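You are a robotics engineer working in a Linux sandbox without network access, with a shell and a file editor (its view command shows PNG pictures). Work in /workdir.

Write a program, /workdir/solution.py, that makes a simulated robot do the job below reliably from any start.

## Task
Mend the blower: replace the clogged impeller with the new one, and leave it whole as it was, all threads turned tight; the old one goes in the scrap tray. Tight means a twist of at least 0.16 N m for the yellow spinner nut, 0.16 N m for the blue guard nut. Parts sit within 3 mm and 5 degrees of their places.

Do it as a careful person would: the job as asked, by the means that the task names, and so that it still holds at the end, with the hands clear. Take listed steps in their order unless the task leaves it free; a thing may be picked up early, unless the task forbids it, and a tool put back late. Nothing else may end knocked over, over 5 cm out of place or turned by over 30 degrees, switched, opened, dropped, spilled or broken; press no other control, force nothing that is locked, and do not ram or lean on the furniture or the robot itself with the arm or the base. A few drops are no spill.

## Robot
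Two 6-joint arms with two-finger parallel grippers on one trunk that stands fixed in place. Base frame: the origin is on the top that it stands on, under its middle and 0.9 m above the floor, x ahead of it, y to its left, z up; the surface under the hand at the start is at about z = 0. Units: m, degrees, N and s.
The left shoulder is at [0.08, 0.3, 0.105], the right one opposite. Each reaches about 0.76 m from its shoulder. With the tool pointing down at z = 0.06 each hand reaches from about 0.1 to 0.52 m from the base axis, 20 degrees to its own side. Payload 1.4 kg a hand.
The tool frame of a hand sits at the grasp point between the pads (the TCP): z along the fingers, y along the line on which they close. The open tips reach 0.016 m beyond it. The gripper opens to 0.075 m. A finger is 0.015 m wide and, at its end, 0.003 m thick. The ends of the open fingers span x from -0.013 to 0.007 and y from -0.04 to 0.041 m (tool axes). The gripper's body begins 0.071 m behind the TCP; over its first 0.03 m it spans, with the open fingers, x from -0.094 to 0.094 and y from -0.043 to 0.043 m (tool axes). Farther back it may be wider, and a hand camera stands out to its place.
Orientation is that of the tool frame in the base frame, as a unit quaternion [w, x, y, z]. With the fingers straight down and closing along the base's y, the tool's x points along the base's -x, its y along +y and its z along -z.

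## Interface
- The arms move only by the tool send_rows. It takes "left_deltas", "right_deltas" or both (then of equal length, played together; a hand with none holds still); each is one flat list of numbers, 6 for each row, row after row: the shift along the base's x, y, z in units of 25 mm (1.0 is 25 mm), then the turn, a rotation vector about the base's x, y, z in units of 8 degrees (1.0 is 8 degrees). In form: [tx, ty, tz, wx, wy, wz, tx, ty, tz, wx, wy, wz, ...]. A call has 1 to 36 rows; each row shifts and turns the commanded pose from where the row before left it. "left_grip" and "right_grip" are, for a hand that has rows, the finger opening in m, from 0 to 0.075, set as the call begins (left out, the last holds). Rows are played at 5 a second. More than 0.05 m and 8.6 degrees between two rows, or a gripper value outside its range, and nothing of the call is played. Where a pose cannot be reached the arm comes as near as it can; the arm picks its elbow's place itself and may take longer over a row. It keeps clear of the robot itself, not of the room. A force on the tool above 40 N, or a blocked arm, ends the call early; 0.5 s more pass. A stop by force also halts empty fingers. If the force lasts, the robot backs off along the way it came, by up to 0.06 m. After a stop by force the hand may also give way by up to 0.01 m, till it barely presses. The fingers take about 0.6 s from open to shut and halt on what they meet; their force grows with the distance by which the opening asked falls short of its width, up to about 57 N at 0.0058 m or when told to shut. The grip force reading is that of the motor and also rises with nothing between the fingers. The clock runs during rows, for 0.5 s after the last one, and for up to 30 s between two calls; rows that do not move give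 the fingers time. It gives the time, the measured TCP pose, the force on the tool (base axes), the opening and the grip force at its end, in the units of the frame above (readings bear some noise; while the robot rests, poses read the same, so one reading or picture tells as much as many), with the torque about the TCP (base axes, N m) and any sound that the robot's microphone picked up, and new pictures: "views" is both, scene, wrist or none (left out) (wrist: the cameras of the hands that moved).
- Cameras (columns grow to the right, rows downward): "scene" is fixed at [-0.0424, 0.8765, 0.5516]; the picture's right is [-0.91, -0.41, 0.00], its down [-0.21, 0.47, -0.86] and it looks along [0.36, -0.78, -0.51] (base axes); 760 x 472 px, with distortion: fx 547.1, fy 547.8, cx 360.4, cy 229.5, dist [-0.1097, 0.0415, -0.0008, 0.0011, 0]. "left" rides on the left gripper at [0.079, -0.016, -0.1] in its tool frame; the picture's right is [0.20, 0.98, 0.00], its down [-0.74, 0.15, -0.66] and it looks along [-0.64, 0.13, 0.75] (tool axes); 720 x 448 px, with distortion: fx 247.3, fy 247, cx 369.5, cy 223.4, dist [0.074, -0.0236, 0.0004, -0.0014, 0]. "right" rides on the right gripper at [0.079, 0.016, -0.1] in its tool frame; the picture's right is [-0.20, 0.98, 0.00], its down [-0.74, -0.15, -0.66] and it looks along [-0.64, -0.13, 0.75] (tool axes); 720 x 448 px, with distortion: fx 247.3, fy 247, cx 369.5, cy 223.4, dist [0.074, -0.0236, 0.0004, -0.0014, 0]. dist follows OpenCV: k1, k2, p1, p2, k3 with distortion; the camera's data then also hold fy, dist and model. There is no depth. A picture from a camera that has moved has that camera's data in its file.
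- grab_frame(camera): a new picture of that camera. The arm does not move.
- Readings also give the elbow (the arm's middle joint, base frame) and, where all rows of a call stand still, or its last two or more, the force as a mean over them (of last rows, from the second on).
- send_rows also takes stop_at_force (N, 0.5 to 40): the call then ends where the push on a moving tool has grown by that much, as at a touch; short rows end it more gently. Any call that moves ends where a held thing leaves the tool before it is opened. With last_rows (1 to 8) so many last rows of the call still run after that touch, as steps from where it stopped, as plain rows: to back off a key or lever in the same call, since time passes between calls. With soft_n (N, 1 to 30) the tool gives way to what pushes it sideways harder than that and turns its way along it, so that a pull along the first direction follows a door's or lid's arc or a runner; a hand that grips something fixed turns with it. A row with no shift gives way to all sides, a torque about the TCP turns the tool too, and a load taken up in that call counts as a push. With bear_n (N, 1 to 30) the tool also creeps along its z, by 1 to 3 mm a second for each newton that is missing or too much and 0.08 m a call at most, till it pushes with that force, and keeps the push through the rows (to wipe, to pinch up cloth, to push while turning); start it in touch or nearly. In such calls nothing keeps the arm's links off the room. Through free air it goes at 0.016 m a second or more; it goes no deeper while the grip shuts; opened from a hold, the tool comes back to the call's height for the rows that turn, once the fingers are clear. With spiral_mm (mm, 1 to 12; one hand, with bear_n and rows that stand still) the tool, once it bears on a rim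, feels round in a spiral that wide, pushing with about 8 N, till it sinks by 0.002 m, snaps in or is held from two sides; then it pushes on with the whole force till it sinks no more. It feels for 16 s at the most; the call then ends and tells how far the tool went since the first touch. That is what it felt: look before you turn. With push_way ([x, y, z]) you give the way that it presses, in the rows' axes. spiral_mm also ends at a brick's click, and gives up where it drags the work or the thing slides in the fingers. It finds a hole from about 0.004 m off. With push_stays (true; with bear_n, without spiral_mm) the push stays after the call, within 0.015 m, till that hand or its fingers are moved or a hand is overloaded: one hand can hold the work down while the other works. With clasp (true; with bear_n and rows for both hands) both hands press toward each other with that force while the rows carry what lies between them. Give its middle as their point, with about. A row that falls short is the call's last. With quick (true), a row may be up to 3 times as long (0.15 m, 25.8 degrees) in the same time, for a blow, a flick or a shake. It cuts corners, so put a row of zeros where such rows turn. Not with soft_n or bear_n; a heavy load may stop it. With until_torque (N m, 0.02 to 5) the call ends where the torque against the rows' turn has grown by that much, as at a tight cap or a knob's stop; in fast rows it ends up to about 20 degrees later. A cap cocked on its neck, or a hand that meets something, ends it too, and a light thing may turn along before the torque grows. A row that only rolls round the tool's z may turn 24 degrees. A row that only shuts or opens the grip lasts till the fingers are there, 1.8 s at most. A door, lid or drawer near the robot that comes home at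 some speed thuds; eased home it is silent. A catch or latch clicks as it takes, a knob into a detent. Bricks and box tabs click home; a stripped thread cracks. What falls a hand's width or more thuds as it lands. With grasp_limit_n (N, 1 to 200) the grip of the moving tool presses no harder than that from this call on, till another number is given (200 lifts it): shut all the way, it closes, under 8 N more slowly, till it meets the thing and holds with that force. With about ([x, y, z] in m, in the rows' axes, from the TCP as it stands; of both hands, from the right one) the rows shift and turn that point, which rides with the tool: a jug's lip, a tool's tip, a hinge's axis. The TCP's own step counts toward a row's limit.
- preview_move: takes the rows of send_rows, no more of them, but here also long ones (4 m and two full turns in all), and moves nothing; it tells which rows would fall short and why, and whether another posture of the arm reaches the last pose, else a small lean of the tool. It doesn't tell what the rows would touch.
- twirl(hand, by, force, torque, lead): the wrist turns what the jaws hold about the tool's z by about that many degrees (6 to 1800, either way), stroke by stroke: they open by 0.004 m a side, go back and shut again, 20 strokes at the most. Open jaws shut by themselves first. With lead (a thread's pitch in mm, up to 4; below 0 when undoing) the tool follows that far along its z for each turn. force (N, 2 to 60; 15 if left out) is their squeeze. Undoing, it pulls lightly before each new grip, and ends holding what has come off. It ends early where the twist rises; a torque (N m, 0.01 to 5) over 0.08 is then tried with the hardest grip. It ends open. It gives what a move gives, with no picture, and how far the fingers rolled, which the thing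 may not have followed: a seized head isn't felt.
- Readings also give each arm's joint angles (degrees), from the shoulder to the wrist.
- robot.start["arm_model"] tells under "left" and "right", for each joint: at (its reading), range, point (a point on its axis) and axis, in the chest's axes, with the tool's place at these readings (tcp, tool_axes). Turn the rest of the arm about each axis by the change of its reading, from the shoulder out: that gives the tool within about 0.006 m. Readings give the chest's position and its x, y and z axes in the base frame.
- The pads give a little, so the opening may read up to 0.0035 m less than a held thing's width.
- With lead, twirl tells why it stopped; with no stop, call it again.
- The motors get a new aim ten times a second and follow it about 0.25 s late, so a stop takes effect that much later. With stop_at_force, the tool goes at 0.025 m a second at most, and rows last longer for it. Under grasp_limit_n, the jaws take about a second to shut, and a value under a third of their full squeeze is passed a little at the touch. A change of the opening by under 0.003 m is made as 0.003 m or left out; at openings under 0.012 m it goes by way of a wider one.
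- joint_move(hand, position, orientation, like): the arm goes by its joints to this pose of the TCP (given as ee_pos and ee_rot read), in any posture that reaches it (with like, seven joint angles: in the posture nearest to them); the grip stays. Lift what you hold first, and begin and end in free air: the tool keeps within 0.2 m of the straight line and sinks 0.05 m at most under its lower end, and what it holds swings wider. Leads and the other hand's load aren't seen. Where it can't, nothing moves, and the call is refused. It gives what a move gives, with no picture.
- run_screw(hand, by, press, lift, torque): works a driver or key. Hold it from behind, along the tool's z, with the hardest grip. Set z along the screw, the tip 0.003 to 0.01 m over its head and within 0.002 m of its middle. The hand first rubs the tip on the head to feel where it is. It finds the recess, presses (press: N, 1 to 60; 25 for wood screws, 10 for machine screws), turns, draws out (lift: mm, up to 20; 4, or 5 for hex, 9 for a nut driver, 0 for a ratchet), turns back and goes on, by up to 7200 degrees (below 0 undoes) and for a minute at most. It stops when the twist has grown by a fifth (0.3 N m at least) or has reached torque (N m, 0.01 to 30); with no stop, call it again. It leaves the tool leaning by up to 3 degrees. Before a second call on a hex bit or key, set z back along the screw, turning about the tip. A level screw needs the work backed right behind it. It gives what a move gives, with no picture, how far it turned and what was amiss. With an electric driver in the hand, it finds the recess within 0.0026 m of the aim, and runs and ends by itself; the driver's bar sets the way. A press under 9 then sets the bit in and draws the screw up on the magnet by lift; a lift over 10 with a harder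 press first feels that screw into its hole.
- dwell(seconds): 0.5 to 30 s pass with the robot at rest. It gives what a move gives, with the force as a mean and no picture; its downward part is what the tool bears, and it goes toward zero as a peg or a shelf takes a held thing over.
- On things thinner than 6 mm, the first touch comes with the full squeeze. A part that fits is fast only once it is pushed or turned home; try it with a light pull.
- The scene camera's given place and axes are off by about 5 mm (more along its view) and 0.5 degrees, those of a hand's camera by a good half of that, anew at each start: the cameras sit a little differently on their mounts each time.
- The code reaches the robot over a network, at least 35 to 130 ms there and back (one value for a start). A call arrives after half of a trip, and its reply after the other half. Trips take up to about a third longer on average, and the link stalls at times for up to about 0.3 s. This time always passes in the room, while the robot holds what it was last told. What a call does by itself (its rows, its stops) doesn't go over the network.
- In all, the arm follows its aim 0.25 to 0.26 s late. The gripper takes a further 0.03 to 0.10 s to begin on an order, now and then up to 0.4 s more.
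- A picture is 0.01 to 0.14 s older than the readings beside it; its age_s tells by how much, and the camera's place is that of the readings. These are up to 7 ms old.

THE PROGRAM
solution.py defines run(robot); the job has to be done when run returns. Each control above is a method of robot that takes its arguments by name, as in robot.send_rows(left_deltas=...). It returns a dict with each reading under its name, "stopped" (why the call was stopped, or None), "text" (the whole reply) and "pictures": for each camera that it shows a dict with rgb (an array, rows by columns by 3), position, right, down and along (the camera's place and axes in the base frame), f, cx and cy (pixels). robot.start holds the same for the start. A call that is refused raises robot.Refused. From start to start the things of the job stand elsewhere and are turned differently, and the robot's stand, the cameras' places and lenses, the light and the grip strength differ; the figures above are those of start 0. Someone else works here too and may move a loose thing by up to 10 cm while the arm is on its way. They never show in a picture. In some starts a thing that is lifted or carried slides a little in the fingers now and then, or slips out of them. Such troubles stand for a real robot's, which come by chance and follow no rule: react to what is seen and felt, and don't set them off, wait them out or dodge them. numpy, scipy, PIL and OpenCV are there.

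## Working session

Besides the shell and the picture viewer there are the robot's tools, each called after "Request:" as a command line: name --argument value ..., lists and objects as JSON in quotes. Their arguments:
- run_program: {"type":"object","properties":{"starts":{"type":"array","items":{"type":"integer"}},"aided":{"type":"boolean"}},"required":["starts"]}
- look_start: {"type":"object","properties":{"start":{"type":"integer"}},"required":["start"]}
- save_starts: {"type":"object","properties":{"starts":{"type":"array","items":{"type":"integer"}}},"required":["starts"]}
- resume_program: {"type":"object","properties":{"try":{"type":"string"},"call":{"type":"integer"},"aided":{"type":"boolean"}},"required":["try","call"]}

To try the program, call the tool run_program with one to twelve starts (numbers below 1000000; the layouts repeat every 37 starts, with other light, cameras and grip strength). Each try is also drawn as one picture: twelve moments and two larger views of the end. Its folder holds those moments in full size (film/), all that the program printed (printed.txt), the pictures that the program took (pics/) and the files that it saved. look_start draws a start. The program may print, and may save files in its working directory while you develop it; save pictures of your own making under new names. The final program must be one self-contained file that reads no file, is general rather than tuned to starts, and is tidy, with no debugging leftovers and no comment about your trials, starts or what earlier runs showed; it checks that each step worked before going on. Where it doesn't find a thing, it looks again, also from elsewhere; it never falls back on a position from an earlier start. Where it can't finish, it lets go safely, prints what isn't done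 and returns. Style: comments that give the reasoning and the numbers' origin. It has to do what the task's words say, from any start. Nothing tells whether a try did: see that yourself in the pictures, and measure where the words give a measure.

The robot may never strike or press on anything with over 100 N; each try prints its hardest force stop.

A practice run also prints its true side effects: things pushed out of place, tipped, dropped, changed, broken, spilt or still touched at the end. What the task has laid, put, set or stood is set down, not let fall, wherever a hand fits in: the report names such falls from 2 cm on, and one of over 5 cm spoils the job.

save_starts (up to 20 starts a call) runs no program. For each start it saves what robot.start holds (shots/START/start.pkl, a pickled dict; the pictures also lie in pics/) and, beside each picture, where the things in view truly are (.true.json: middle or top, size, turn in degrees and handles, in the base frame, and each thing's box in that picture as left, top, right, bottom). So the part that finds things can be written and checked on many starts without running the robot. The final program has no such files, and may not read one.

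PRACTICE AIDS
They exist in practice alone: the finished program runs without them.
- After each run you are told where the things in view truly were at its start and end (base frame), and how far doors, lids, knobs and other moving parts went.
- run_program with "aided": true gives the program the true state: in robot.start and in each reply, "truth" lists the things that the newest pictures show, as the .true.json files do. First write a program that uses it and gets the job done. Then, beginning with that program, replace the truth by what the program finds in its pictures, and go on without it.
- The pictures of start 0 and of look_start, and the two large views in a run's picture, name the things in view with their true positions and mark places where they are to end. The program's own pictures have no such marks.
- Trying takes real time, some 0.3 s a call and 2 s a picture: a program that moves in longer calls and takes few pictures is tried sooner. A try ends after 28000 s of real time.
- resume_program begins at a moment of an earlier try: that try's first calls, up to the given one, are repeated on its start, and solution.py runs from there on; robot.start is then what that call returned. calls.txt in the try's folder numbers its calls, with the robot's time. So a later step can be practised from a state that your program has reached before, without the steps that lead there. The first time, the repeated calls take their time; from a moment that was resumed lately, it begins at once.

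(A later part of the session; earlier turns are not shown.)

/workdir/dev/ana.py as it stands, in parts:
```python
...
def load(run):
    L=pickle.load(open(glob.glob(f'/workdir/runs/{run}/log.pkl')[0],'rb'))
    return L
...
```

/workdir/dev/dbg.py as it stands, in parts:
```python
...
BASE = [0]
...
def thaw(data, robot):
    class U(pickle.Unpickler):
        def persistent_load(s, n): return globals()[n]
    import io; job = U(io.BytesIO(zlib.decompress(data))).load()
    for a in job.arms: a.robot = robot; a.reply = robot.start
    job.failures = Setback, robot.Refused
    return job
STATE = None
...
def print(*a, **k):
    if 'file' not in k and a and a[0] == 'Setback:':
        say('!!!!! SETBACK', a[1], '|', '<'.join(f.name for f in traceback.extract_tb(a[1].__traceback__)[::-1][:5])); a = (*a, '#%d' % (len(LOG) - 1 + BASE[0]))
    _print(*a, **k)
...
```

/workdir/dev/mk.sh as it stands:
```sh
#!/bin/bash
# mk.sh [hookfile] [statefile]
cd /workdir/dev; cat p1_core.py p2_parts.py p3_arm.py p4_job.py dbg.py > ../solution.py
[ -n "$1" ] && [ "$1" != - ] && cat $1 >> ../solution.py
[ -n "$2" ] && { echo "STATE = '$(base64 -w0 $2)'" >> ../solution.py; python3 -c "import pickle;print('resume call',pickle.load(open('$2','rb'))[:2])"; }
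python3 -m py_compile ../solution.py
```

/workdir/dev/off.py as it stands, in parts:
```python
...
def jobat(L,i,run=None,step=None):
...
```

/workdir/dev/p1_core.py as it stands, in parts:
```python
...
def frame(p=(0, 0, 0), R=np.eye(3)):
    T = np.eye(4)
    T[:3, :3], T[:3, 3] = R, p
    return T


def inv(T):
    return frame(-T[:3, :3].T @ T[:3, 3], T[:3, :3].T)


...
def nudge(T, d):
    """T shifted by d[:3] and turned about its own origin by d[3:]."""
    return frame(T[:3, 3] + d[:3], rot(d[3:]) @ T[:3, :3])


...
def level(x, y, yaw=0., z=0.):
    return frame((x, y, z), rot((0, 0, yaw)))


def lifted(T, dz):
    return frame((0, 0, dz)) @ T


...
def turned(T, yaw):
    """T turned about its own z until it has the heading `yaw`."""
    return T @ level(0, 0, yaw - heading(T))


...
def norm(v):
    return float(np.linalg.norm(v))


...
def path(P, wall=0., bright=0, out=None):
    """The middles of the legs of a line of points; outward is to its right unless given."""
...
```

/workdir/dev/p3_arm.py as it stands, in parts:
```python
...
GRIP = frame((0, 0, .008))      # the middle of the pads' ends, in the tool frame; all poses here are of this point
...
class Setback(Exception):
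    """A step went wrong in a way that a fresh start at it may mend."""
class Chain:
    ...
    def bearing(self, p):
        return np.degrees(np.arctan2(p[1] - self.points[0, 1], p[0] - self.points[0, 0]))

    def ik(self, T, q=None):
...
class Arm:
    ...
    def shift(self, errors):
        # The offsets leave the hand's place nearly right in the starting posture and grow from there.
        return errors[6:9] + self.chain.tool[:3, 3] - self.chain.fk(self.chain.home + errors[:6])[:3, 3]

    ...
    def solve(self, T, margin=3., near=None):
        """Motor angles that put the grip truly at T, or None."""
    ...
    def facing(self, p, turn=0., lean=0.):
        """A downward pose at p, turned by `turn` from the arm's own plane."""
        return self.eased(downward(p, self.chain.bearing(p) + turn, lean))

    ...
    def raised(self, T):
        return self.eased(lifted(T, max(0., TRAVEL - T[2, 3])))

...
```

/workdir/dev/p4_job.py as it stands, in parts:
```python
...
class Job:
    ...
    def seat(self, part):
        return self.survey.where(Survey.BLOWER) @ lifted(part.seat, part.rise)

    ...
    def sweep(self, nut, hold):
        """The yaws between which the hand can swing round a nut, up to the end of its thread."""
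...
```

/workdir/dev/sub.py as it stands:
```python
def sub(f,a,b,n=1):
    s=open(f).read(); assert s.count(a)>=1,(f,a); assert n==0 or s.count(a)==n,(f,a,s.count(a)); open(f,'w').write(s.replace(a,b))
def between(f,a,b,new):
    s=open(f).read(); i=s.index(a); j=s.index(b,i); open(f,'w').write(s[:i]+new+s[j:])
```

```bash
cd /workdir/dev; cat p1_core.py p2_parts.py
```

```text
import numpy as np
import cv2
from scipy.spatial.distance import cdist
from scipy.spatial.transform import Rotation


# ---------------------------------------------------------------- frames (4 x 4; metres, degrees)

def rot(v):
    return cv2.Rodrigues(np.radians(np.array(v, float)))[0]


def rotvec(R):
    return np.degrees(Rotation.from_matrix(R).as_rotvec())


def frame(p=(0, 0, 0), R=np.eye(3)):
    T = np.eye(4)
    T[:3, :3], T[:3, 3] = R, p
    return T


def inv(T):
    return frame(-T[:3, :3].T @ T[:3, 3], T[:3, :3].T)


def apply(T, P):
    return np.asarray(P) @ T[:3, :3].T + T[:3, 3]


def nudge(T, d):
    """T shifted by d[:3] and turned about its own origin by d[3:]."""
    return frame(T[:3, 3] + d[:3], rot(d[3:]) @ T[:3, :3])


def gap(T, T0):
    """The nudge that takes T0 to T."""
    return np.r_[T[:3, 3] - T0[:3, 3], rotvec(T[:3, :3] @ T0[:3, :3].T)]


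def level(x, y, yaw=0., z=0.):
    return frame((x, y, z), rot((0, 0, yaw)))


def lifted(T, dz):
    return frame((0, 0, dz)) @ T


def heading(T):
    return np.degrees(np.arctan2(-T[0, 1], T[1, 1]))


def turned(T, yaw):
    """T turned about its own z until it has the heading `yaw`."""
    return T @ level(0, 0, yaw - heading(T))


def tilt(T):
    return np.degrees(np.arccos(np.clip(T[2, 2], -1, 1)))


def wrap(a, period=360.):
    return (a + period / 2) % period - period / 2


def downward(p, yaw, lean=0.):
    """Fingers down at p. A lean about the closing line keeps the pads upright and adds reach."""
    return frame(p, rot((0, 0, yaw)) @ rot((0, -lean, 0)) @ np.diag([-1., 1, -1]))


def norm(v):
    return float(np.linalg.norm(v))


# ---------------------------------------------------------------- pictures

class Picture:
    def __init__(self, data):
        self.rgb = data['rgb']
        axes = Rotation.from_matrix(np.array([data['right'], data['down'], data['along']]).T)
        self.T = frame(data['position'], axes.as_matrix())
        self.f = np.array([data['f'], data.get('fy', data['f'])])
        self.c = np.array([data['cx'], data['cy']])
        self.dist = np.array(data.get('dist', np.zeros(5)), float)
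        self.smooth = cv2.GaussianBlur(self.rgb.astype(np.float32), (0, 0), .8)
        self.clear = np.ones(self.rgb.shape[:2], np.uint8)      # 0 where the own hand hides the view

    def project(self, P, T):
        """Pixels of points P for a camera at T; far outside the picture where they can't be seen."""
        X = (np.asarray(P) - T[:3, 3]) @ T[:3, :3]
        z = np.maximum(X[..., 2], 1e-3)
        x, y = X[..., 0] / z, X[..., 1] / z
        r2 = np.minimum(x * x + y * y, 3.6 if self.dist[0] > 0 else 1.3)   # the lens model folds back beyond
        k1, k2, p1, p2, k3 = self.dist
        k = 1 + r2 * (k1 + r2 * (k2 + r2 * k3))
        return np.stack([x * k + 2 * p1 * x * y + p2 * (r2 + 2 * x * x),
                         y * k + p1 * (r2 + 2 * y * y) + 2 * p2 * x * y], -1) * self.f + self.c

    def rays(self, uv, T):
        K = np.array([[self.f[0], 0, self.c[0]], [0, self.f[1], self.c[1]], [0, 0, 1]])
        n = cv2.undistortPointsIter(np.array(uv, float).reshape(-1, 1, 2), K, self.dist, None, None, (3, 40, 1e-9))
        d = np.c_[n.reshape(-1, 2), np.ones(len(n))] @ T[:3, :3].T
        return d / np.linalg.norm(d, axis=1)[:, None]

    def on_plane(self, uv, T, z):
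        d = self.rays(uv, T)
        return T[:3, 3] + d * ((z - T[2, 3]) / np.minimum(d[:, 2], -1e-3))[:, None]

    def hide(self, P, T, margin=3):
        """Marks as hidden what lies behind the convex body with the corners P."""
        hull = cv2.convexHull(np.clip(self.project(P, T), -3000, 3000).astype(np.int32))
        cv2.fillConvexPoly(self.clear, hull, 0)
        cv2.polylines(self.clear, [hull], True, 0, 2 * margin + 1)

    def shows(self, uv):
        h, w = self.clear.shape
        inside = (uv > 3).all(-1) & (uv < [w - 4, h - 4]).all(-1)
        i = np.clip(uv, 0, [w - 1, h - 1]).astype(int)
        return inside & (self.clear[i[..., 1], i[..., 0]] > 0)


# ---------------------------------------------------------------- edge models and their fit
# A model is a table of points on edges: place (3), outward normal (3), direction (3), the height of
# the wall under the edge, and whether the part is known to be the brighter side (1) or not (0).

def path(P, wall=0., bright=0, out=None):
    """The middles of the legs of a line of points; outward is to its right unless given."""
    P = np.array(P, float)
    along = np.diff(P, axis=0)
    along /= np.linalg.norm(along, axis=1)[:, None]
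    out = np.cross(along, (0, 0, 1)) if out is None else np.broadcast_to(out, along.shape)
    return np.c_[(P[1:] + P[:-1]) / 2, out, along, np.full(len(along), wall), np.full(len(along), bright)]


def edge(a, b, n, **kind):
    return path(np.linspace(a, b, n + 1), **kind)


def circle(r, z, n):
    a = np.linspace(0, 2 * np.pi, n + 1)
    return np.c_[r * np.cos(a), r * np.sin(a), np.full(n + 1, z)]


def ring(r, z, n, out=1, **kind):
    return path(circle(r / np.cos(np.pi / n), z, n)[::out], **kind)


def placed(M, T):
    return np.c_[apply(T, M[:, :3]), M[:, 3:6] @ T[:3, :3].T, M[:, 6:9] @ T[:3, :3].T, M[:, 9:]]


def outline(pic, M, T):
    """Pixels and outward picture normals of a model, and which points make a clean step in the picture."""
    P = M[:, :3]
    u = pic.project(P, T)
    t = pic.project(P + M[:, 6:9] * 1e-4, T) - u
    n = np.c_[t[:, 1], -t[:, 0]] / (np.linalg.norm(t, axis=1)[:, None] + 1e-12)
    n *= np.sign(((pic.project(P + M[:, 3:6] * 1e-4, T) - u) * n).sum(1))[:, None]
    up = np.cross(M[:, 3:6], M[:, 6:9])
    wall = ((pic.project(P - M[:, 9:10] * up, T) - u) * n).sum(1)       # where it shows, it has the top's colour
    from_above = (((T[:3, 3] - P) * up).sum(1) > 0) | (M[:, 9] == 0) & (M[:, 10] == 0)
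    return u, n, pic.shows(u) & (wall < 1) & from_above


def find_edges(pic, M, T, reach):
    """For each model point the likeliest step within `reach` pixels along its normal."""
    u, n, ok = outline(pic, M, T)
    s = np.arange(-reach - 4, reach + 4.01, .5)
    side = np.linspace(-2.5, 2.5, 5)[:, None, None, None] * np.c_[-n[:, 1], n[:, 0]][:, None]
    X = (u[:, None] + s[:, None] * n[:, None] + side).astype(np.float32)
    S = np.array([cv2.remap(pic.smooth, x[..., 0], x[..., 1], cv2.INTER_LINEAR, borderMode=cv2.BORDER_REPLICATE) for x in X])
    profile = S.mean(0)
    step, s = profile[:, 6:-8] - profile[:, 8:-6], s[7:-7]
    # A true edge runs smoothly along itself; the speckles of the counter do not.
    rough = S.mean(3).std(0)
    rough = sum(rough[:, k:k + len(s)] for k in range(5, 10)) / 5
    g = np.where(M[:, 10:] != 0, step.mean(2) * M[:, 10:], np.linalg.norm(step, axis=2) / 1.7)
    q = g / (1 + rough)
    peak = (g[:, 1:-1] >= g[:, :-2]) & (g[:, 1:-1] > g[:, 2:])
    score = np.where(peak, np.tanh(q[:, 1:-1] / 8) * np.exp(-.5 * (s[1:-1] / reach) ** 2), 0)
    i, j = np.arange(len(M)), score.argmax(1) + 1
    a, b, c = g[i, j - 1], g[i, j], g[i, j + 1]
    offset = s[j] + .25 * (a - c) / np.minimum(a - 2 * b + c, -1e-6)
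    found = ok & (score.max(1) > 0) & (q[i, j] > 1)
    return u + offset[:, None] * n, n, ok, found, np.tanh(q[i, j] / 4)


def support(pic, M, T):
    _, _, _, found, weight = find_edges(pic, M, T, 2)
    return weight[found].sum()


def coarse_turn(pic, M, T, reach):
    """The camera T turned so that the model, slid as a whole by up to `reach` pixels, meets most edges."""
    u, n, ok = outline(pic, M, T)
    if ok.sum() < 10:
        return T
    light = cv2.GaussianBlur(np.sqrt(pic.smooth.mean(2) + 10) * 2, (0, 0), 1.3)
    gx, gy = [cv2.copyMakeBorder(cv2.Sobel(light, -1, *d) * pic.clear, *[reach] * 4, 0) for d in ((1, 0), (0, 1))]
    votes, size = 0, 2 * reach + 1
    for (x, y), (a, b), bright in zip(np.round(u[ok]).astype(int), n[ok], M[ok, 10]):
        g = np.clip(-gx[y:y + size, x:x + size] * a - gy[y:y + size, x:x + size] * b, -6, 6)
        votes = votes + (g * bright if bright else .5 * np.abs(g))
    shift = np.array(np.unravel_index(votes.argmax(), votes.shape)[::-1]) - reach
    seen, expected = pic.rays([u[ok].mean(0) + shift, u[ok].mean(0)], T)
    return nudge(T, np.r_[0, 0, 0, np.degrees(np.cross(seen, expected))])


def fit_view(pic, M, prior, cov, search=0, start=None):
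    """Camera pose in the model's frame, its information matrix, and the share and count of edges met."""
    T = start if start is not None else coarse_turn(pic, M, prior, search) if search else prior
    weight, h = np.linalg.inv(cov), np.diag([1e-5] * 3 + [1e-2] * 3)
    for reach in (12, 8, 5, 3, 2, 2) if search > 25 else (6, 4, 3, 2, 2):
        e, n, visible, ok, w = find_edges(pic, M, T, reach)
        if ok.sum() < 8:
            return prior, np.zeros((6, 6)), 0., 0
        for _ in range(3):
            r, *moved = [((pic.project(M[ok, :3], nudge(T, d)) - e[ok]) * n[ok]).sum(1) for d in [np.zeros(6), *h]]
            J = (np.array(moved) - r).T / np.diag(h)
            W = 2 * w[ok] / (1 + (3 * r / reach) ** 2) ** 2       # a good edge counts as 0.7 px
            H = J.T @ (J * W[:, None])
            T = nudge(T, -np.linalg.solve(H + weight, J.T @ (W * r) + weight @ gap(T, prior)))
    met = int((np.abs(r) < .8).sum())
    return T, H, met / visible.sum(), met


def spread(metres, degrees):
    return np.diag(np.r_[np.broadcast_to(metres, 3), np.broadcast_to(degrees, 3)] ** 2)


def jacobian(f, x, steps):
    T = f(x)
    return T, np.array([gap(f(x + d), T) / d.sum() for d in np.diag(steps)]).T


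def fit_pose(pic, M, place, eye, metres, degrees, search=0):
    """The pose of a model that is thought to be at `place` before a camera at `eye`, and the share and count met."""
    T0, J = jacobian(lambda x: inv(nudge(place, x)) @ eye, np.zeros(6), [1e-5] * 3 + [.01] * 3)
    cov = J @ spread(metres, degrees) @ J.T + spread(.0001, .03)
    T, _, share, met = fit_view(pic, M, T0, cov, search)
    likely = gap(T, T0) @ np.linalg.solve(cov, gap(T, T0)) < 25
    return eye @ inv(T), share * likely, met * likely


def best_turn(pic, M, T, symmetry):
    """The camera T taken round the model's axis to where most edges are met."""
    return max((level(0, 0, a) @ T for a in np.arange(0, symmetry, 3)), key=lambda T: support(pic, M, T))


# ---------------------------------------------------------------- the parts (measured in pictures of them)
# Each part's frame stands in the middle of its underside; the blower's has x along the two studs.

STUD = .098                         # from the shaft to each guard stud
RIM, STUD_TOP = .116, .128          # heights of the housing's rim and of the studs' tips
FLOOR, SHAFT_TOP = .049, .092       # heights of the impeller's seat and of the shaft's tip
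HUB = .036                          # height of an impeller's hub
PITCH = .001                        # of all three threads, which are right-handed


def guard_model():
    parts = [ring(.087, .004, 120, wall=.004), ring(.060, .004, 96, -1, wall=.004, bright=1),
             ring(.036, .004, 32, -1, wall=.003, bright=1), ring(.039, .004, 32, wall=.003, bright=1),
             ring(.012, .024, 24, wall=.02)]
    for a, b in ((.017, .033), (.042, .057)):
        spoke = np.vstack([edge((a, -.0018, .004), (b, -.0018, .004), 4, wall=.003, bright=1),
                           edge((b, .0018, .004), (a, .0018, .004), 4, wall=.003, bright=1)])
        parts += [placed(spoke, level(0, 0, 45 * k)) for k in range(8)]
    ear = [(.088, -.012, .004), (.110, -.012, .004), (.110, .012, .004), (.088, .012, .004)]
    ear = np.vstack([edge(p, q, 6, wall=.004) for p, q in zip(ear, ear[1:])])
    return np.vstack(parts + [ear, placed(ear, level(0, 0, 180))])


def housing_model():
    """A scroll of 20 straight pieces, the outlet's top plate and the two posts with their studs."""
    a, r = np.radians(np.linspace(100, 360, 21)), np.linspace(.0668, .086, 21)
    parts = []
    for inset, way in ((0, 1), (.0031, -1)):
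        corners = np.c_[(r - inset) * np.cos(a), (r - inset) * np.sin(a), np.full(21, RIM)][::way]
        parts += [edge(p, q, 4, wall=.06, bright=way < 0) for p, q in zip(corners, corners[1:])]
    outlet = [(.086, 0, RIM), (.086, .0996, RIM), (-.0122, .0996, RIM), (-.0122, .068, RIM)]
    parts += [edge(p, q, n, wall=.06) for p, q, n in zip(outlet, outlet[1:], (20, 20, 6))]
    post = np.vstack([ring(.008, RIM - .0003, 14, wall=.06), ring(.0022, STUD_TOP, 6, wall=.012)])
    return np.vstack(parts + [placed(post, level(x, 0)) for x in (-STUD, STUD)])


GUARD, HOUSING = guard_model(), housing_model()
OUTLET = HOUSING[(HOUSING[:, 1] > .03) & (np.hypot(HOUSING[:, 0], HOUSING[:, 1]) > .094)]   # shows beside the guard
# A nut is a grooved wheel, 12 mm thick, on a collar of 4 mm; its edges as seen from above and from below.
FLIP = frame((0, 0, .016), rot((0, 180, 0)))
BORE = ring(.0032, .016, 12, -1, bright=1)
NUT = np.vstack([ring(.0127, .016, 32, wall=.012), ring(.0127, .004, 32, wall=-.012), BORE,
                 placed(np.vstack([ring(.0127, .012, 32, wall=.012), ring(.0127, 0, 32, wall=-.012), BORE]), FLIP)])
IMPELLER = np.vstack([ring(.0518, .0518, 72, wall=.002), ring(.0428, .0518, 60, -1, wall=.002, bright=1)])
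TRAY = np.vstack([placed(edge((.08, -.08, .03), (.08, .08, .03), 16), level(0, 0, 90 * k)) for k in range(4)])

# Corners of the right hand's open fingers in the tool frame: tip, knee and shoulder of the outer edge
# that faces the camera, then front tip, back tip and root of the pad.
FINGERS = np.array([[[8.4, -37.5, 14.2], [9.2, -41.8, -14.5], [10.1, -54.1, -46.8],
                     [6.9, -37.5, 17.8], [-7.4, -37.5, 17.4], [-47.3, -37.5, -35.4]],
                    [[9.8, 38.8, 14.0], [10.6, 43.9, -16.7], [11.4, 59.6, -56.0],
                     [7.1, 37.5, 13.8], [-8.1, 37.5, 10.9], [-41.5, 37.5, -53.3]]]) / 1000
WIDE = .075


def fingers(side, width):
    closed = (WIDE - width) / 2 * np.array([[[0, 1, 0]], [[0, -1, 0]]])
    return (FINGERS + closed) * [1, 1 if side == 'right' else -1, 1]


def finger_model(side, width):
    parts = []
    for tip, knee, shoulder, front, back, root in fingers(side, width):
        out = np.array([0, np.sign(tip[1]), 0])
        parts += [edge(tip, knee, 10, out=out), edge(knee, shoulder, 16, out=out)[1:-2],
                  edge(front, back, 3, out=-out), edge(back, root, 24, out=-out)[:-3]]
    return np.vstack(parts)


def solids(M):
    """Convex bodies that cover a part; the guard's are such that the blower shows through its grille."""
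    if M is not GUARD:
        return [np.vstack([M[:, :3], M[:, :3] * [1, 1, 0]])]
    flat = [np.vstack([circle(a, 0, 32)[k:k + 2], circle(b, 0, 32)[k:k + 2]]) for a, b in ((.06, .087), (.036, .039)) for k in range(32)]
    for count, a, b, half in (8, 0, .06, .0018), (2, .08, .11, .012):       # spokes and ears
        bar = [(x, y, 0) for x in (a, b) for y in (-half, half)]
        flat += [apply(level(0, 0, 360 * k / count), bar) for k in range(count)]
    return [np.vstack([P, P + (0, 0, .004)]) for P in flat] + [np.vstack([circle(.013, z, 12) for z in (0, .024)])]


def hide_hand(pic, side, width, lens):
    for tip, knee, shoulder, front, back, root in fingers(side, width):
        inner = [[v[0], front[1], v[2]] for v in (knee, shoulder)]
        pic.hide([tip, front, back, knee, inner[0], (back + root) / 2], lens)
        pic.hide([knee, shoulder, shoulder - [0, 0, .03], *inner, (back + root) / 2, root], lens)
    pic.clear[int(pic.project(np.array([.011, 0, -.06]), lens)[1]):] = 0       # the gripper's body


# ---------------------------------------------------------------- finding things in a picture

CELL = .003
GRID = np.stack(np.meshgrid(np.arange(-.18, .78, CELL), np.arange(-.9, .9, CELL)), -1)     # all within reach


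def cell(p):
    return tuple(np.clip(np.round((p[:2] - GRID[0, 0]) / CELL), 0, np.array(GRID.shape[1::-1]) - 1).astype(int).tolist())


def from_above(pic, T, image, z):
    """`image` laid out on GRID at the height z, and which cells are in sight and not too aslant."""
    u = pic.project(np.dstack([GRID, np.full(GRID.shape[:2], z)]), T).astype(np.float32)
    steep = np.linalg.norm(GRID - T[:2, 3], axis=2) < 2 * (T[2, 3] - z)
    return cv2.remap(image, u[..., 0], u[..., 1], cv2.INTER_LINEAR), pic.shows(u) & steep


def best_cells(scores, yaws, count):
    """(x, y, yaw, score) of the highest peaks that lie apart."""
    best, found = np.max(scores, 0), []
    for _ in range(count):
        i, j = np.unravel_index(best.argmax(), best.shape)
        found.append((*GRID[i, j], yaws[np.argmax([s[i, j] for s in scores])], best[i, j]))
        cv2.circle(best, (int(j), int(i)), 7, -1e6, -1)
    return found


def shape_matches(pic, T, M, z, yaws):
    """Places at which the picture's edges run the way the model's do, on the model's main level."""
    height = np.median(M[:, 2])
    M = M[np.abs(M[:, 2] - height) < .006]
    view, seen = from_above(pic, T, np.sqrt(cv2.GaussianBlur(pic.smooth, (0, 0), 1) + 10), z + height)
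    gx, gy = cv2.Sobel(view, -1, 1, 0), cv2.Sobel(view, -1, 0, 1)
    a, b, power = [cv2.GaussianBlur(v.sum(2), (0, 0), .8) for v in (gx * gx - gy * gy, 2 * gx * gy, gx * gx + gy * gy)]
    weight = (seen / (power + 3)).astype(np.float32)        # 3: about what the counter's speckles give
    half, scores = int(np.abs(M[:, :2]).max() * 1.5 / CELL), []
    for yaw in yaws:
        m = placed(M, level(0, 0, yaw))
        kernels = np.zeros((2, 2 * half + 1, 2 * half + 1), np.float32)
        j, i = (np.round(m[:, :2] / CELL).astype(int) + half).T
        np.add.at(kernels, (0, i, j), m[:, 3] ** 2 - m[:, 4] ** 2)
        np.add.at(kernels, (1, i, j), 2 * m[:, 3] * m[:, 4])
        scores.append((cv2.filter2D(a * weight, -1, kernels[0]) + cv2.filter2D(b * weight, -1, kernels[1])) / len(m))
    return [c for c in best_cells(scores, yaws, 3) if c[3] > .1]


def tint(pic, colour):
    """How much of the colour each pixel has, from 0 to 1, after taking out the light's cast."""
    grey = np.median(pic.smooth[::4, ::4] / (pic.smooth[::4, ::4].mean(2, keepdims=True) + 1), (0, 1))
    r, g, b = np.moveaxis(pic.smooth / np.clip(grey, .85, 1.15).astype(np.float32), 2, 0)
    excess = {'blue': b - r, 'brown': r - b, 'yellow': g - b - np.abs(r - g), 'red': r - g - np.abs(g - b)}[colour]
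    return np.clip((excess / (np.maximum(r, b) + 20) - .12) / .2, 0, 1)


def colour_matches(pic, T, colour, z, half, square):
    """Places at which a disc or square is filled with the colour and a band round it is not.

    What is out of sight counts neither way, so a thing that is partly hidden is still placed rightly.
    """
    view, seen = from_above(pic, T, tint(pic, colour), z)
    x, y = np.meshgrid(*[np.arange(-1 - int(1.7 * half / CELL), 2 + int(1.7 * half / CELL)) * CELL] * 2)
    yaws, scores = np.arange(0, 90, 10) if square else [0], []
    for yaw in np.radians(yaws):
        along, across = x * np.cos(yaw) + y * np.sin(yaw), y * np.cos(yaw) - x * np.sin(yaw)
        size = np.maximum(np.abs(along), np.abs(across)) if square else np.hypot(x, y)
        inside, band = np.float32(size < half), np.float32((size >= half) & (size < half + .02))
        scores.append((cv2.filter2D((2 * view - 1) * seen, -1, inside) - cv2.filter2D(view * seen, -1, band)) / inside.sum())
    return [c for c in best_cells(scores, yaws, 3) if c[3] > .15]


def bare_counter(pic, T):
    """Cells seen to be bare, and cells seen at all. The counter is evenly speckled; things are smooth or edged."""
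    light = np.log(pic.rgb.astype(np.float32).mean(2) + 15)
    grain = np.abs(cv2.GaussianBlur(light, (0, 0), .9) - cv2.GaussianBlur(light, (0, 0), 2.2))
    grain = cv2.medianBlur(np.clip(grain * 4000, 0, 255).astype(np.uint8), 11)
    view, seen = from_above(pic, T, np.float32((grain > 30) & (grain < 200)), 0.)
    return seen & (cv2.GaussianBlur(view, (0, 0), 1.5) > .7), seen
```

```bash
cd /workdir/dev; cat dbg.py fake.py v8.py off.py sub.py
```

```text
# ======== dev harness
import pickle, traceback, time, zlib, base64
LOG = []
NOTES = open('notes.txt', 'w')
np.set_printoptions(linewidth=250, suppress=True, precision=4)
BASE = [0]
def say(*a):
    print('#%d t=%.0f' % (len(LOG) - 1 + BASE[0], LOG[-1]['clock']), *a, file=NOTES, flush=True)
def pack(r):
    r = dict(r); r['pictures'] = {k: {**v, 'rgb': cv2.imencode('.png', v['rgb'])[1]} for k, v in r.get('pictures', {}).items()}
    return r
class Rec:
    def __init__(s, robot):
        s.robot = robot; s.start = robot.start; s.Refused = robot.Refused; LOG.append(pack(robot.start))
    def __getattr__(s, name):
        def f(**k):
            r = getattr(s.robot, name)(**k); e = pack(r); e['call'] = (name, k); LOG.append(e); return r
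        return f
def extra(r):
    std = ('clock', 'left_', 'right_', 'chest', 'left joints', 'right joints', 'truth', 'stops so far')
    return ' | '.join(l for l in r.get('text', '').split('\n') if l and not l.startswith(std))
MM = [1000, 1000, 1000, 1, 1, 1]
def v1(v): return '[' + ' '.join('%.1f' % x for x in v) + ']'
def truth(r, name): return [t for t in r.get('truth', []) if name in t['name'] and 'centre' in t]
def caller():
    import sys
    f, n = sys._getframe(2), []
    while f and len(n) < 3:
        c = f.f_code.co_name
        if c not in ('send', 'note', 'f', 'w', 'run', 'attempt', 'look', 'line', 'swing', '<lambda>'): n.append(c)
        f = f.f_back
    return '<'.join(n[:2])
_note = Arm.note
def note(s, reply):
    _note(s, reply)
    LOG[-1]['dbg'] = dict(side=s.side, q=s.q, sent=getattr(s, 'sent', None), aim=getattr(s, 'aim', None), bias=s.bias, errors=s.errors, mount=s.mount, pose=s.pose(), tcp=s.tcp, held=s.held if s.load else None, load=s.load and s.load.name)
    if hasattr(s, 'aim'):
        a = s; say(caller(), a.side[0], v1(a.pose()[:3, 3] * 1000), 'y%.0f l%.0f' % (heading(a.pose()), np.degrees(np.arccos(min(1, -a.pose()[2, 2])))), 'miss', v1(gap(a.pose(), a.pose(a.aim)) * MM), 'F', v1(a.force), 'Mz %.2f' % a.moment[2], 'w%.1f' % (a.width * 1000), 'P' if a.picture else '', extra(a.reply))
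Arm.note = note
def wrapm(cls, name, after):
    g = getattr(cls, name)
    def w(s, *a, **k):
        r = g(s, *a, **k); after(s, r, *a, **k); return r
    setattr(cls, name, w)
def last(s): return 'share %.2f n %d chi %.0f ' % s.last[:3] + v1(s.last[3] * MM)
def o1(s, T, arm, model, slot, *a, **k):
    LOG[-1].setdefault('fits', []).append((model, T, s.x.copy(), slot))
    say('     obs', 'ok' if T is not None else 'FAIL', last(s), v1(s.x[slot] * [1000, 1000, 1, 1000]))
wrapm(Survey, 'observe', o1)
wrapm(Survey, 'observe_fingers', lambda s, r, arm: say('     fingers', r, last(s), 'err', v1(arm.errors * ([1] * 6 + [1000] * 6 + [1] * 3))))
def tr(j, thing, P):
    name = {'blower': 'yellow' if j.yellow.fitted else 'spare', 'blue nut': 'blue', 'yellow nut': 'yellow', 'guard': 'inlet'}.get(thing.name, thing.name)
    t = truth(j.arm.reply, name)
    if not t or P is None: return ''
    t = min(t, key=lambda t: norm(np.array(t['centre'][:2]) - P[:2, 3]))
    c = apply(P, (0, 0, t['size'][2] / 2)) if name != 'spare' else apply(P, (0, .0105, .064))
    return 'est-truth ' + v1((c - t['centre']) * 1000) + ' yaw %.0f/%.0f tilt %s' % (heading(P), t['yaw'], t['tilt'])
wrapm(Job, 'spot', lambda j, r, thing, *a: say('     spot', thing.name, None if r[0] is None else v1(np.r_[r[0][:2, 3] * 1000, heading(r[0])]), '%.2f' % r[1], tr(j, thing, r[0])))
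wrapm(Job, 'spot_astray', lambda j, r, thing: say('     astray', thing.name, None if r is None else v1(np.r_[r[:3, 3] * 1000, tilt(r), np.degrees(np.arctan2(r[1, 2], r[0, 2]))]), tr(j, thing, r)))
wrapm(Job, 'watch', lambda j, r, thing, **k: say('     watch', thing.name, r, tr(j, j.blower if thing.fitted else thing, (j.blower if thing.fitted else thing).place)))
def o2(j, r):
    a = j.arm; P = a.pose() @ a.held; LOG[-1]['held'] = a.held
    say('     held', last(j.survey), 'to seat', v1(gap(P, j.survey.where(Survey.BLOWER) @ a.load.seat) * MM), 'tilt %.1f' % np.degrees(np.arccos(min(1, P[2, 2]))), tr(j, a.load, P))
wrapm(Job, 'see_held', o2)
wrapm(Job, 'is_free', lambda j, r, nut: say('     is_free', r, 'rise %.2f' % (nut.rise * 1000), v1(np.array(j.pull) * 1000)))
def freeze(job):
    keep = [(a.robot, a.reply, a.picture) for a in job.arms]
    for a in job.arms: a.robot = a.reply = a.picture = None
    fl, job.failures = job.failures, None
    class P(pickle.Pickler):
        def persistent_id(s, o):
            if isinstance(o, type) and o.__name__ in globals() and o is globals()[o.__name__] and o.__module__ == Job.__module__: return o.__name__
            if isinstance(o, np.ndarray): return next((n for n in ('NUT', 'GUARD', 'IMPELLER', 'TRAY') if globals()[n] is o), None)
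    import io; f = io.BytesIO(); P(f).dump(job)
    for a, k in zip(job.arms, keep): a.robot, a.reply, a.picture = k
    job.failures = fl
    return zlib.compress(f.getvalue())
def thaw(data, robot):
    class U(pickle.Unpickler):
        def persistent_load(s, n): return globals()[n]
    import io; job = U(io.BytesIO(zlib.decompress(data))).load()
    for a in job.arms: a.robot = robot; a.reply = robot.start
    job.failures = Setback, robot.Refused
    return job
STATE = None
def mark(job, i):
    open('state_%02d.bin' % i, 'wb').write(pickle.dumps((i, len(LOG) - 1 + BASE[0], freeze(job))))
def hook(job, i): pass
_print = print
def print(*a, **k):
    if 'file' not in k and a and a[0] == 'Setback:':
        say('!!!!! SETBACK', a[1], '|', '<'.join(f.name for f in traceback.extract_tb(a[1].__traceback__)[::-1][:5])); a = (*a, '#%d' % (len(LOG) - 1 + BASE[0]))
    _print(*a, **k)
def run(robot):
    i = -1
    try:
        robot = Rec(robot); first = 0
        if STATE:
            first, BASE[0], data = pickle.loads(base64.b64decode(STATE)); job = thaw(data, robot)
        else: job = Job(robot)
        for i, (what, f) in list(enumerate(job.steps()))[first:]:
            mark(job, i); say('=====', i, what)
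            if hook(job, i): break
            if not job.attempt(f):
                print('NOT DONE', what); job.give_up(); break
        say('===== end'); print('ended at step', i, LOG[-1]['clock'])
    except Exception: say(traceback.format_exc()); print('step', i, traceback.format_exc()[-150:])
    finally: pickle.dump(LOG, open('log.pkl', 'wb'))
# dry run against a kinematic stand-in with stubbed vision, to catch plain errors and planning failures
import sys,pickle,numpy as np,importlib.util,os,time,cv2,traceback
sys.path.insert(0,'/workdir/dev'); from lay import things
os.makedirs('/tmp/fk',exist_ok=True); os.chdir('/tmp/fk')
sp=importlib.util.spec_from_file_location('s','/workdir/solution.py'); m=importlib.util.module_from_spec(sp); sys.modules['s']=m; sp.loader.exec_module(m)
J={}
class Fake:
    class Refused(Exception): pass
    def __init__(s,n):
        s.start=pickle.load(open(f'/workdir/shots/{n}/start.pkl','rb'))
        for p in s.start['pictures'].values(): p['rgb']=p['rgb'][:8,:8].copy()
        s.r=dict(s.start); s.T={}; s.C={}; s.M={}; s.t=0; s.q={}; s.pics=0; s.low=1
        for h in('left','right'):
            s.T[h]=m.frame(s.r[h+'_ee_pos'],m.Rotation.from_quat(np.roll(s.r[h+'_ee_rot'],-1)).as_matrix()); s.C[h]=m.Chain(s.r['arm_model'][h],np.array(s.r['chest position'])); s.M[h]=m.inv(s.T[h])@m.Picture(s.r['pictures'][h]).T; s.q[h]=s.C[h].ik(s.T[h])
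    def send_rows(s,**k):
        r=dict(s.r); r['pictures']={}; r['stopped']=None; r['text']=''; job=J['job']
        for h in('left','right'):
            if h+'_deltas' not in k: continue
            R=np.reshape(k[h+'_deltas'],(-1,6))*([.025]*3+[8]*3); assert 1<=len(R)<=36; s.t+=len(R)*.2+.6; f=3 if k.get('quick') else 1
            if 'until_torque' in k and [p for p in job.parts if p.fitted and p.rise<0]: R=R[:4]
            for d in R:
                assert m.norm(d[:3])<.05*f and m.norm(d[3:])<8.6*f,d
                s.T[h]=m.nudge(s.T[h],d); q=s.C[h].ik(s.T[h],s.q[h]); s.q[h]=s.q[h] if q is None else q
            T=s.T[h].copy(); a=job.arm; r[h+'_wrist_force']=[0,0,0]; r[h+'_moment']=[0,0,0]
            if h+'_grip' in k: r[h+'_gripper_width']=max(k[h+'_grip'],.024)
            if a.load and a.side==h and not a.load.fitted and 'lower' in [f.name for f in traceback.extract_stack()]:
                P=T@m.GRIP@a.held; on=m.norm(P[:2,3]-job.blower.place[:2,3])<.11
                z=(a.load.entry-.001 if a.load.model is m.NUT else a.load.seat[2,3]) if on else 0
                pen=max(0,z-P[2,3]); T[2,3]+=pen; r[h+'_wrist_force']=[0,0,pen*2500]
            nut=[p for p in job.parts if p.fitted and p.rise<0]
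            if nut:
                r[h+'_moment']=[0,0,.5]
                if 'until_torque' in k: r['stopped']='torque'; s.T[h]=T
            q=s.q[h]=s.C[h].ik(T,s.q[h]) if s.C[h].ik(T,s.q[h]) is not None else s.C[h].ik(T); r[h+'_ee_pos']=T[:3,3].tolist(); r[h+'_ee_rot']=np.roll(m.Rotation.from_matrix(T[:3,:3]).as_quat(),1).tolist(); r[h+'_joint angles']=np.insert(q,2,0).tolist()
            if 'views' in k: s.pics+=1; c=T@s.M[h]; r['pictures'][h]={**s.start['pictures'][h],'position':c[:3,3],'right':c[:3,0],'down':c[:3,1],'along':c[:3,2]}
        r['clock']=s.t; s.r=r; return r
def go(n):
    TT=things(n); tt={t['name']:t for t in TT if 'centre' in t}; lv=lambda n:m.level(*tt[n]['centre'][:2],tt[n]['yaw'])
    G=m.GRID; bare=((G[...,0]>-.075)&(np.abs(G[...,1])<.69)&(G[...,0]<.54)).astype(np.uint8)
    for t in TT:
        if 'corners' in t: cv2.fillPoly(bare,[np.array([m.cell(np.array(c)) for c in t['corners']])],0)
    for y in(.3,-.3): cv2.rectangle(bare,m.cell(np.array([.02,y-.105])),m.cell(np.array([.1,y+.105])),0,-1)
    cv2.rectangle(bare,m.cell(np.array([-.1,-.2])),m.cell(np.array([.08,.2])),0,-1)
    m.bare_counter=lambda *a:(bare>0,bare>=0)
    init=m.Job.__init__
    def i2(s,r): init(s,r); J['job']=s
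    m.Job.__init__=i2
    def spot(s,t,z=0): return lv({'blower':'grey inlet guard'}.get(t.name,t.name)),1
    def watch(s,t,**k):
        s.arm.look(); t=s.blower if t.fitted else t
        if t.place is None: t.place=spot(s,t)[0]
        if t is s.blower: s.survey.expect(s.survey.BLOWER,t.place,0,0)
        return True
    m.fit_pose=lambda pic,M,place,*a:(place,1,99)
    m.Job.spot=spot; m.Job.watch=watch; m.Job.see_held=lambda s:s.arm.look(); m.Survey.observe=lambda *a:np.eye(4); m.Survey.observe_fingers=lambda *a:True
    def is_free(s,nut): s.arm.line(m.lifted(s.arm.pose(),.004),still=1,look=True); s.arm.line(m.lifted(s.arm.pose(),-.004)); return nut.fitted and nut.rise>.0059
    m.Job.is_free=is_free
    m.LOG.clear(); t=time.time(); f=Fake(n); m.NOTES=open(f'notes{n}.txt','w'); print(n,end=' '); m.run(f); j=J['job']; m.Job.__init__=init
    print('   cpu %.0f sim %.0f calls %d pics %d'%(time.time()-t,f.t,len(m.LOG),f.pics),'spots',[np.round(p.place[:2,3],2).tolist() for p in j.parts[:4] if p.place is not None],flush=True)
for n in sys.argv[1:]: go(int(n))
from off import *
ims=[]
for run,i in (('012_start0',335),('012_start4',343),('012_start23',374)):
    L=load(run); job=jobat(L,i,run,9); a=job.arm; a.load=job.guard; a.held=a.gripped=L[i]['held']
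    x0=job.survey.x[30:34].copy(); ok=job.watch(job.blower); l=job.survey.last; print(ok,l[:3],(l[3]*([1000]*3+[1]*3)),(job.survey.x[30:34]-x0)*[1000,1000,1,1], np.sqrt(np.diag(job.survey.P)[30:33]))
    p=a.look(); im=overlay(p,placed(job.model(job.blower),job.blower.place),a.camera(),1.05); ims.append(gam(im,.7))
from lay import things
sheet(ims,2)
L=load('012_start34'); job=jobat(L,296,'012_start34',8); a=job.arm; a.load=job.yellow; a.held=L[296]['held']; first,last=job.sweep(job.yellow,inv(a.held)); T=lifted(turned(job.seat(job.yellow),last),.03)@inv(a.held)
print(first,last,a.solve(a.eased(T)),a.solve(a.raised(T)))
# offline replay helpers: job state at a logged call
from ana import *
class R0: Refused=KeyError
def unpack(r):
    r=dict(r); r['pictures']={k:{**v,'rgb':cv2.imdecode(v['rgb'],1) if v['rgb'].ndim!=3 else v['rgb']} for k,v in r.get('pictures',{}).items()}; return r
def jobat(L,i,run=None,step=None):
    r=R0(); r.start=unpack(L[0])
    if step is None: job=Job(r)
    else:
        import zlib
        class U(pickle.Unpickler):
            def persistent_load(s,n): return globals()[n]
        job=U(io.BytesIO(zlib.decompress(pickle.load(open(f'/workdir/runs/{run}/state_{step:02d}.bin','rb'))[2]))).load()
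    setcall(job,L,i); return job
def setcall(job,L,i):
    d=L[i]['dbg']; a=job.arm=job.arms[d['side']=='right']; a.errors=d['errors'].copy(); job.survey.x[job.survey.own[a.side]]=a.errors
    a.mount=d['mount']; a.note(unpack(L[i]))
def sub(f,a,b,n=1):
    s=open(f).read(); assert s.count(a)>=1,(f,a); assert n==0 or s.count(a)==n,(f,a,s.count(a)); open(f,'w').write(s.replace(a,b))
def between(f,a,b,new):
    s=open(f).read(); i=s.index(a); j=s.index(b,i); open(f,'w').write(s[:i]+new+s[j:])
```

```bash
cd /workdir/dev; ./mk.sh -; cat ana.py | head -40; cat > v9.py <<'E'
from off import *
L=load('012_start34'); job=jobat(L,296,'012_start34',8); a=job.arm; a.load=job.yellow; a.held=L[296]['held']; first,last=job.sweep(job.yellow,inv(a.held))
print(a.chain.limits.T, a.errors[:6], first,last, a.chain.bearing(job.seat(job.yellow)[:3,3]), job.seat(job.yellow)[:3,3], a.foot)
T=lifted(turned(job.seat(job.yellow),last),.03)@inv(a.held)
for z in np.arange(T[2,3],.21,.02):
    X=lifted(T,z-T[2,3]); print(round(z,3),a.chain.ik(X@inv(GRIP)), a.solve(X,4.) is not None)
for k in range(12):
    q=a.chain.ik(X@inv(GRIP)); print(q, a.solve(X,-50))
    az=np.radians(q[0]*a.chain.axes[0,2]); X=nudge(X,[0,0,0,2.5*np.sin(az),-2.5*np.cos(az),0])
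E
python3 v9.py
```

```text
import sys,pickle,glob,numpy as np,cv2,importlib.util,io,os
np.set_printoptions(linewidth=200,suppress=True,precision=2)
src=''.join(open(f).read() for f in sorted(glob.glob('/workdir/dev/p[0-9]_*.py')))
exec(src,globals())
def load(run):
    L=pickle.load(open(glob.glob(f'/workdir/runs/{run}/log.pkl')[0],'rb'))
    return L
def pic(r,side=None):
    side=side or r['dbg']['side']; d=dict(r['pictures'][side])
    if d['rgb'].ndim!=3: d['rgb']=cv2.imdecode(d['rgb'],1)
    return Picture(d)
def cam(r):
    d=r['dbg']; return d['pose']@inv(GRIP)@nudge(d['mount'],d['errors'][9:])
def blower(L,i):
    for r in L[i::-1]:
        if 'fits' in r: return level(*r['fits'][-1][2][30:33])
def overlay(p,M,T,sc=2,im=None,col=(0,255,0),only=True):
    if im is None: im=cv2.resize(p.rgb[...,::-1],None,fx=sc,fy=sc,interpolation=cv2.INTER_CUBIC)
    if M.shape[1]>3: u,n,ok=outline(p,M,T)
    else: u=p.project(M,T); ok=np.ones(len(u),bool)
    for v,o in zip(u,ok):
        if np.abs(v).max()<3000 and (o or not only): cv2.circle(im,tuple(np.round(((v+0.5)*sc-0.5)*8).astype(int)),8,col if o else (0,0,255),-1,cv2.LINE_AA,3)
    return im
def top(p,T,z,half=.125,res=.0003,c=(0,0)):
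    a=np.arange(-half,half,res); X,Y=np.meshgrid(a+c[0],-a+c[1]); u=p.project(np.stack([X,Y,X*0+z],-1),T).astype(np.float32)
    return cv2.remap(p.rgb[...,::-1],u[...,0],u[...,1],cv2.INTER_CUBIC)
def gam(im,g=.55): return (255*(im/255.)**g).astype(np.uint8)
def sheet(ims,cols,name='m.jpg'):
    ims=list(ims)
    while len(ims)%cols: ims.append(ims[0]*0)
    cv2.imwrite('/workdir/dev/'+name,np.vstack([np.hstack(ims[i:i+cols]) for i in range(0,len(ims),cols)]),[1,92])
[[-148.  -88.    2.  -88.    2. -118.]
 [ 173.  118.  175.   88.  178.  118.]] [-0.03  0.38 -1.26 -1.87  0.87  0.03] -77.35343570088034 168.64656429911966 48.64964358102948 [ 0.19 -0.15  0.08] [ 0.06 -0.3 ]
0.131 [  60.14  -20.19  118.02   82.18   89.84 -108.51] False
0.151 [  60.14  -19.57  113.02   86.55   89.84 -108.51] False
0.171 [  60.14  -18.63  107.76   90.87   89.84 -108.51] False
0.191 [  60.14  -17.37  102.18   95.19   89.84 -108.51] False
[  60.14  -17.37  102.18   95.19   89.84 -108.51] [  56.23  -16.96  102.41   97.31   88.97 -112.49]
[  60.14  -19.65  103.86   93.29   89.84 -108.51] [  56.06  -19.23  104.12   95.38   88.79 -112.65]
[  60.14  -21.95  105.57   91.38   89.84 -108.51] [  55.88  -21.52  105.86   93.44   88.6  -112.83]
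[  60.14  -24.26  107.31   89.46   89.84 -108.51] [  55.68  -23.83  107.62   91.5    88.38 -113.01]
[  60.15  -26.6   109.07   87.53   89.84 -108.51] [  55.46  -26.15  109.4    89.55   88.15 -113.19]
[  60.14  -28.95  110.84   85.61   89.84 -108.51] [  55.22  -28.49  111.21   87.59   87.9  -113.39]
[  60.14  -31.32  112.65   83.67   89.84 -108.51] [  54.96  -30.84  113.04   85.63   87.62 -113.59]
[  60.14  -33.7   114.47   81.74   89.84 -108.52] [  54.68  -33.21  114.88   83.67   87.32 -113.79]
[  60.14  -36.11  116.31   79.8    89.84 -108.52] [  54.37  -35.6   116.75   81.71   86.99 -114.01]
[  60.14  -38.53  118.17   77.87   89.84 -108.52] [  54.03  -38.    118.63   79.75   86.62 -114.23]
[  60.14  -40.97  120.04   75.93   89.84 -108.52] [  53.65  -40.41  120.53   77.79   86.22 -114.46]
[  60.14  -43.43  121.93   74.     89.84 -108.52] [  53.24  -42.84  122.45   75.84   85.77 -114.7 ]
```

```bash
cd /workdir/dev; cat > e.py <<'E'
from sub import *
between('p3_arm.py','    def solve(self, T, margin=3., near=None):','    def facing(','''    def angles(self, T, near=None):
        """Motor angles that would put the grip truly at T, and how far each is from its limits."""
        offsets = self.errors[:6]
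        q = self.chain.ik(frame(-self.shift(self.errors)) @ T @ inv(GRIP), None if near is None else near + offsets)
        if q is None:
            return None, None
        both = np.array([q - offsets, q])       # the limits bind the reading, the hard stops the true joint
        return q - offsets, np.minimum(both - self.chain.limits[:, 0], self.chain.limits[:, 1] - both).min(0)

    def solve(self, T, margin=3., near=None):
        """Motor angles for T, or None. A nearly straight elbow is weak and inexact."""
        q, room = self.angles(T, near)
        return q if q is not None and room.min() > margin and q[2] > 35 else None

    def eased(self, T, margin=4.):
        """T tipped outward, or rolled back, by as little as brings it within reach: the wrist bends by 88 degrees at most."""
        for _ in range(50):
            if self.solve(T, margin) is not None:
                return T
            q, room = self.angles(T)
            if q is not None and room[5] <= margin:
                T = min((T @ level(0, 0, a) for a in (-2.5, 2.5)), key=lambda T: abs(self.angles(T, q)[0][5]))
            else:
                az = np.radians(self.chain.bearing(T[:3, 3]) if q is None else q[0] * self.chain.axes[0, 2])
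                T = nudge(T, [0, 0, 0, 2.5 * np.sin(az), -2.5 * np.cos(az), 0])
        raise Setback('a place is out of reach')

''')
E
python3 e.py; ./mk.sh -; python3 - <<'E'
exec(open('/workdir/dev/v9.py').read().split('for z in')[0].replace('from off','import sys; sys.path.insert(0,"/workdir/dev"); from off'))
print(a.solve(a.eased(T)),a.solve(a.raised(T)))
E
nproc; (for g in "0 1 2 3 4 5 6 7 8" "9 10 11 12 13 14 15 16 17" "18 19 20 21 22 23 24 25 26" "27 28 29 30 31 32 33 34 35 36"; do python3 fake.py $g > /tmp/fk_$(echo $g|cut -d' ' -f1).txt 2>&1 & done; wait); cat /tmp/fk_*.txt | grep -v '^   cpu' | cut -c1-150
```

```text
[[-148.  -88.    2.  -88.    2. -118.]
 [ 173.  118.  175.   88.  178.  118.]] [-0.03  0.38 -1.26 -1.87  0.87  0.03] -77.35343570088034 168.64656429911966 48.64964358102948 [ 0.19 -0.15  0.08] [ 0.06 -0.3 ]
[  56.23  -22.26  120.07   82.45   88.97 -112.49] [  56.22  -34.86  114.39   83.23   88.96 -112.5 ]
2
0 ended at step 12 828.5999999999984
1 ended at step 12 821.3999999999985
2 ended at step 12 844.5999999999983
3 ended at step 12 825.9999999999986
4 ended at step 12 838.5999999999988
5 ended at step 12 852.3999999999993
6 ended at step 12 835.399999999999
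7 ended at step 12 822.7999999999984
8 ended at step 12 850.199999999999
18 ended at step 12 819.5999999999983
19 ended at step 12 837.9999999999991
20 ended at step 12 855.3999999999985
21 ended at step 12 846.9999999999977
22 ended at step 12 832.5999999999996
23 ended at step 12 857.8
24 ended at step 12 834.9999999999985
25 ended at step 12 812.9999999999986
26 ended at step 12 841.5999999999984
27 ended at step 12 827.9999999999991
28 ended at step 12 836.1999999999987
29 ended at step 12 847.9999999999987
30 ended at step 12 836.3999999999992
31 ended at step 12 836.9999999999992
32 ended at step 12 816.7999999999985
33 ended at step 12 836.5999999999988
34 ended at step 12 852.5999999999993
35 ended at step 12 823.5999999999975
36 ended at step 12 847.1999999999983
9 ended at step 12 841.0000000000001
10 ended at step 12 847.3999999999992
11 ended at step 12 845.199999999999
12 ended at step 12 843.9999999999994
13 ended at step 12 828.5999999999977
14 ended at step 12 837.3999999999986
15 ended at step 12 842.9999999999994
16 ended at step 12 836.1999999999982
17 ended at step 12 854.999999999999
```

```bash
cd /workdir/dev; cat > mk.sh <<'E'
#!/bin/bash
# mk.sh [hookfile] [statefile ...]
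cd /workdir/dev; cat p1_core.py p2_parts.py p3_arm.py p4_job.py dbg.py > ../solution.py
[ -n "$1" ] && [ "$1" != - ] && cat $1 >> ../solution.py
shift
for f in "$@"; do echo "STATE.append('$(base64 -w0 $f)')" >> ../solution.py; python3 -c "import pickle;print('$f resume call',pickle.load(open('$f','rb'))[:2])"; done
python3 -m py_compile ../solution.py
E
python3 - <<'E'
import sys; sys.path.insert(0,'/workdir/dev')
from sub import *
f='/workdir/dev/dbg.py'
sub(f,"STATE = None","STATE = []")
sub(f,"""            first, BASE[0], data = pickle.loads(base64.b64decode(STATE)); job = thaw(data, robot)
""","""            cands = [(a, b, thaw(c, robot)) for a, b, c in (pickle.loads(base64.b64decode(s)) for s in STATE)]
            first, BASE[0], job = min(cands, key=lambda c: sum(norm(a.tcp[:3, 3] - robot.start[a.side + '_ee_pos']) for a in c[2].arms))
""")
E
./mk.sh - ../runs/012_start{0,4,23}/state_09.bin; ls -la ../solution.py; ls ../runs | tail -5
```

```text
../runs/012_start0/state_09.bin resume call (9, 323)
../runs/012_start4/state_09.bin resume call (9, 330)
../runs/012_start23/state_09.bin resume call (9, 360)
-rw-r--r-- 1 agent agent 141056 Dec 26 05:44 ../solution.py
010_start4
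012_start0
012_start23
012_start34
012_start4
```

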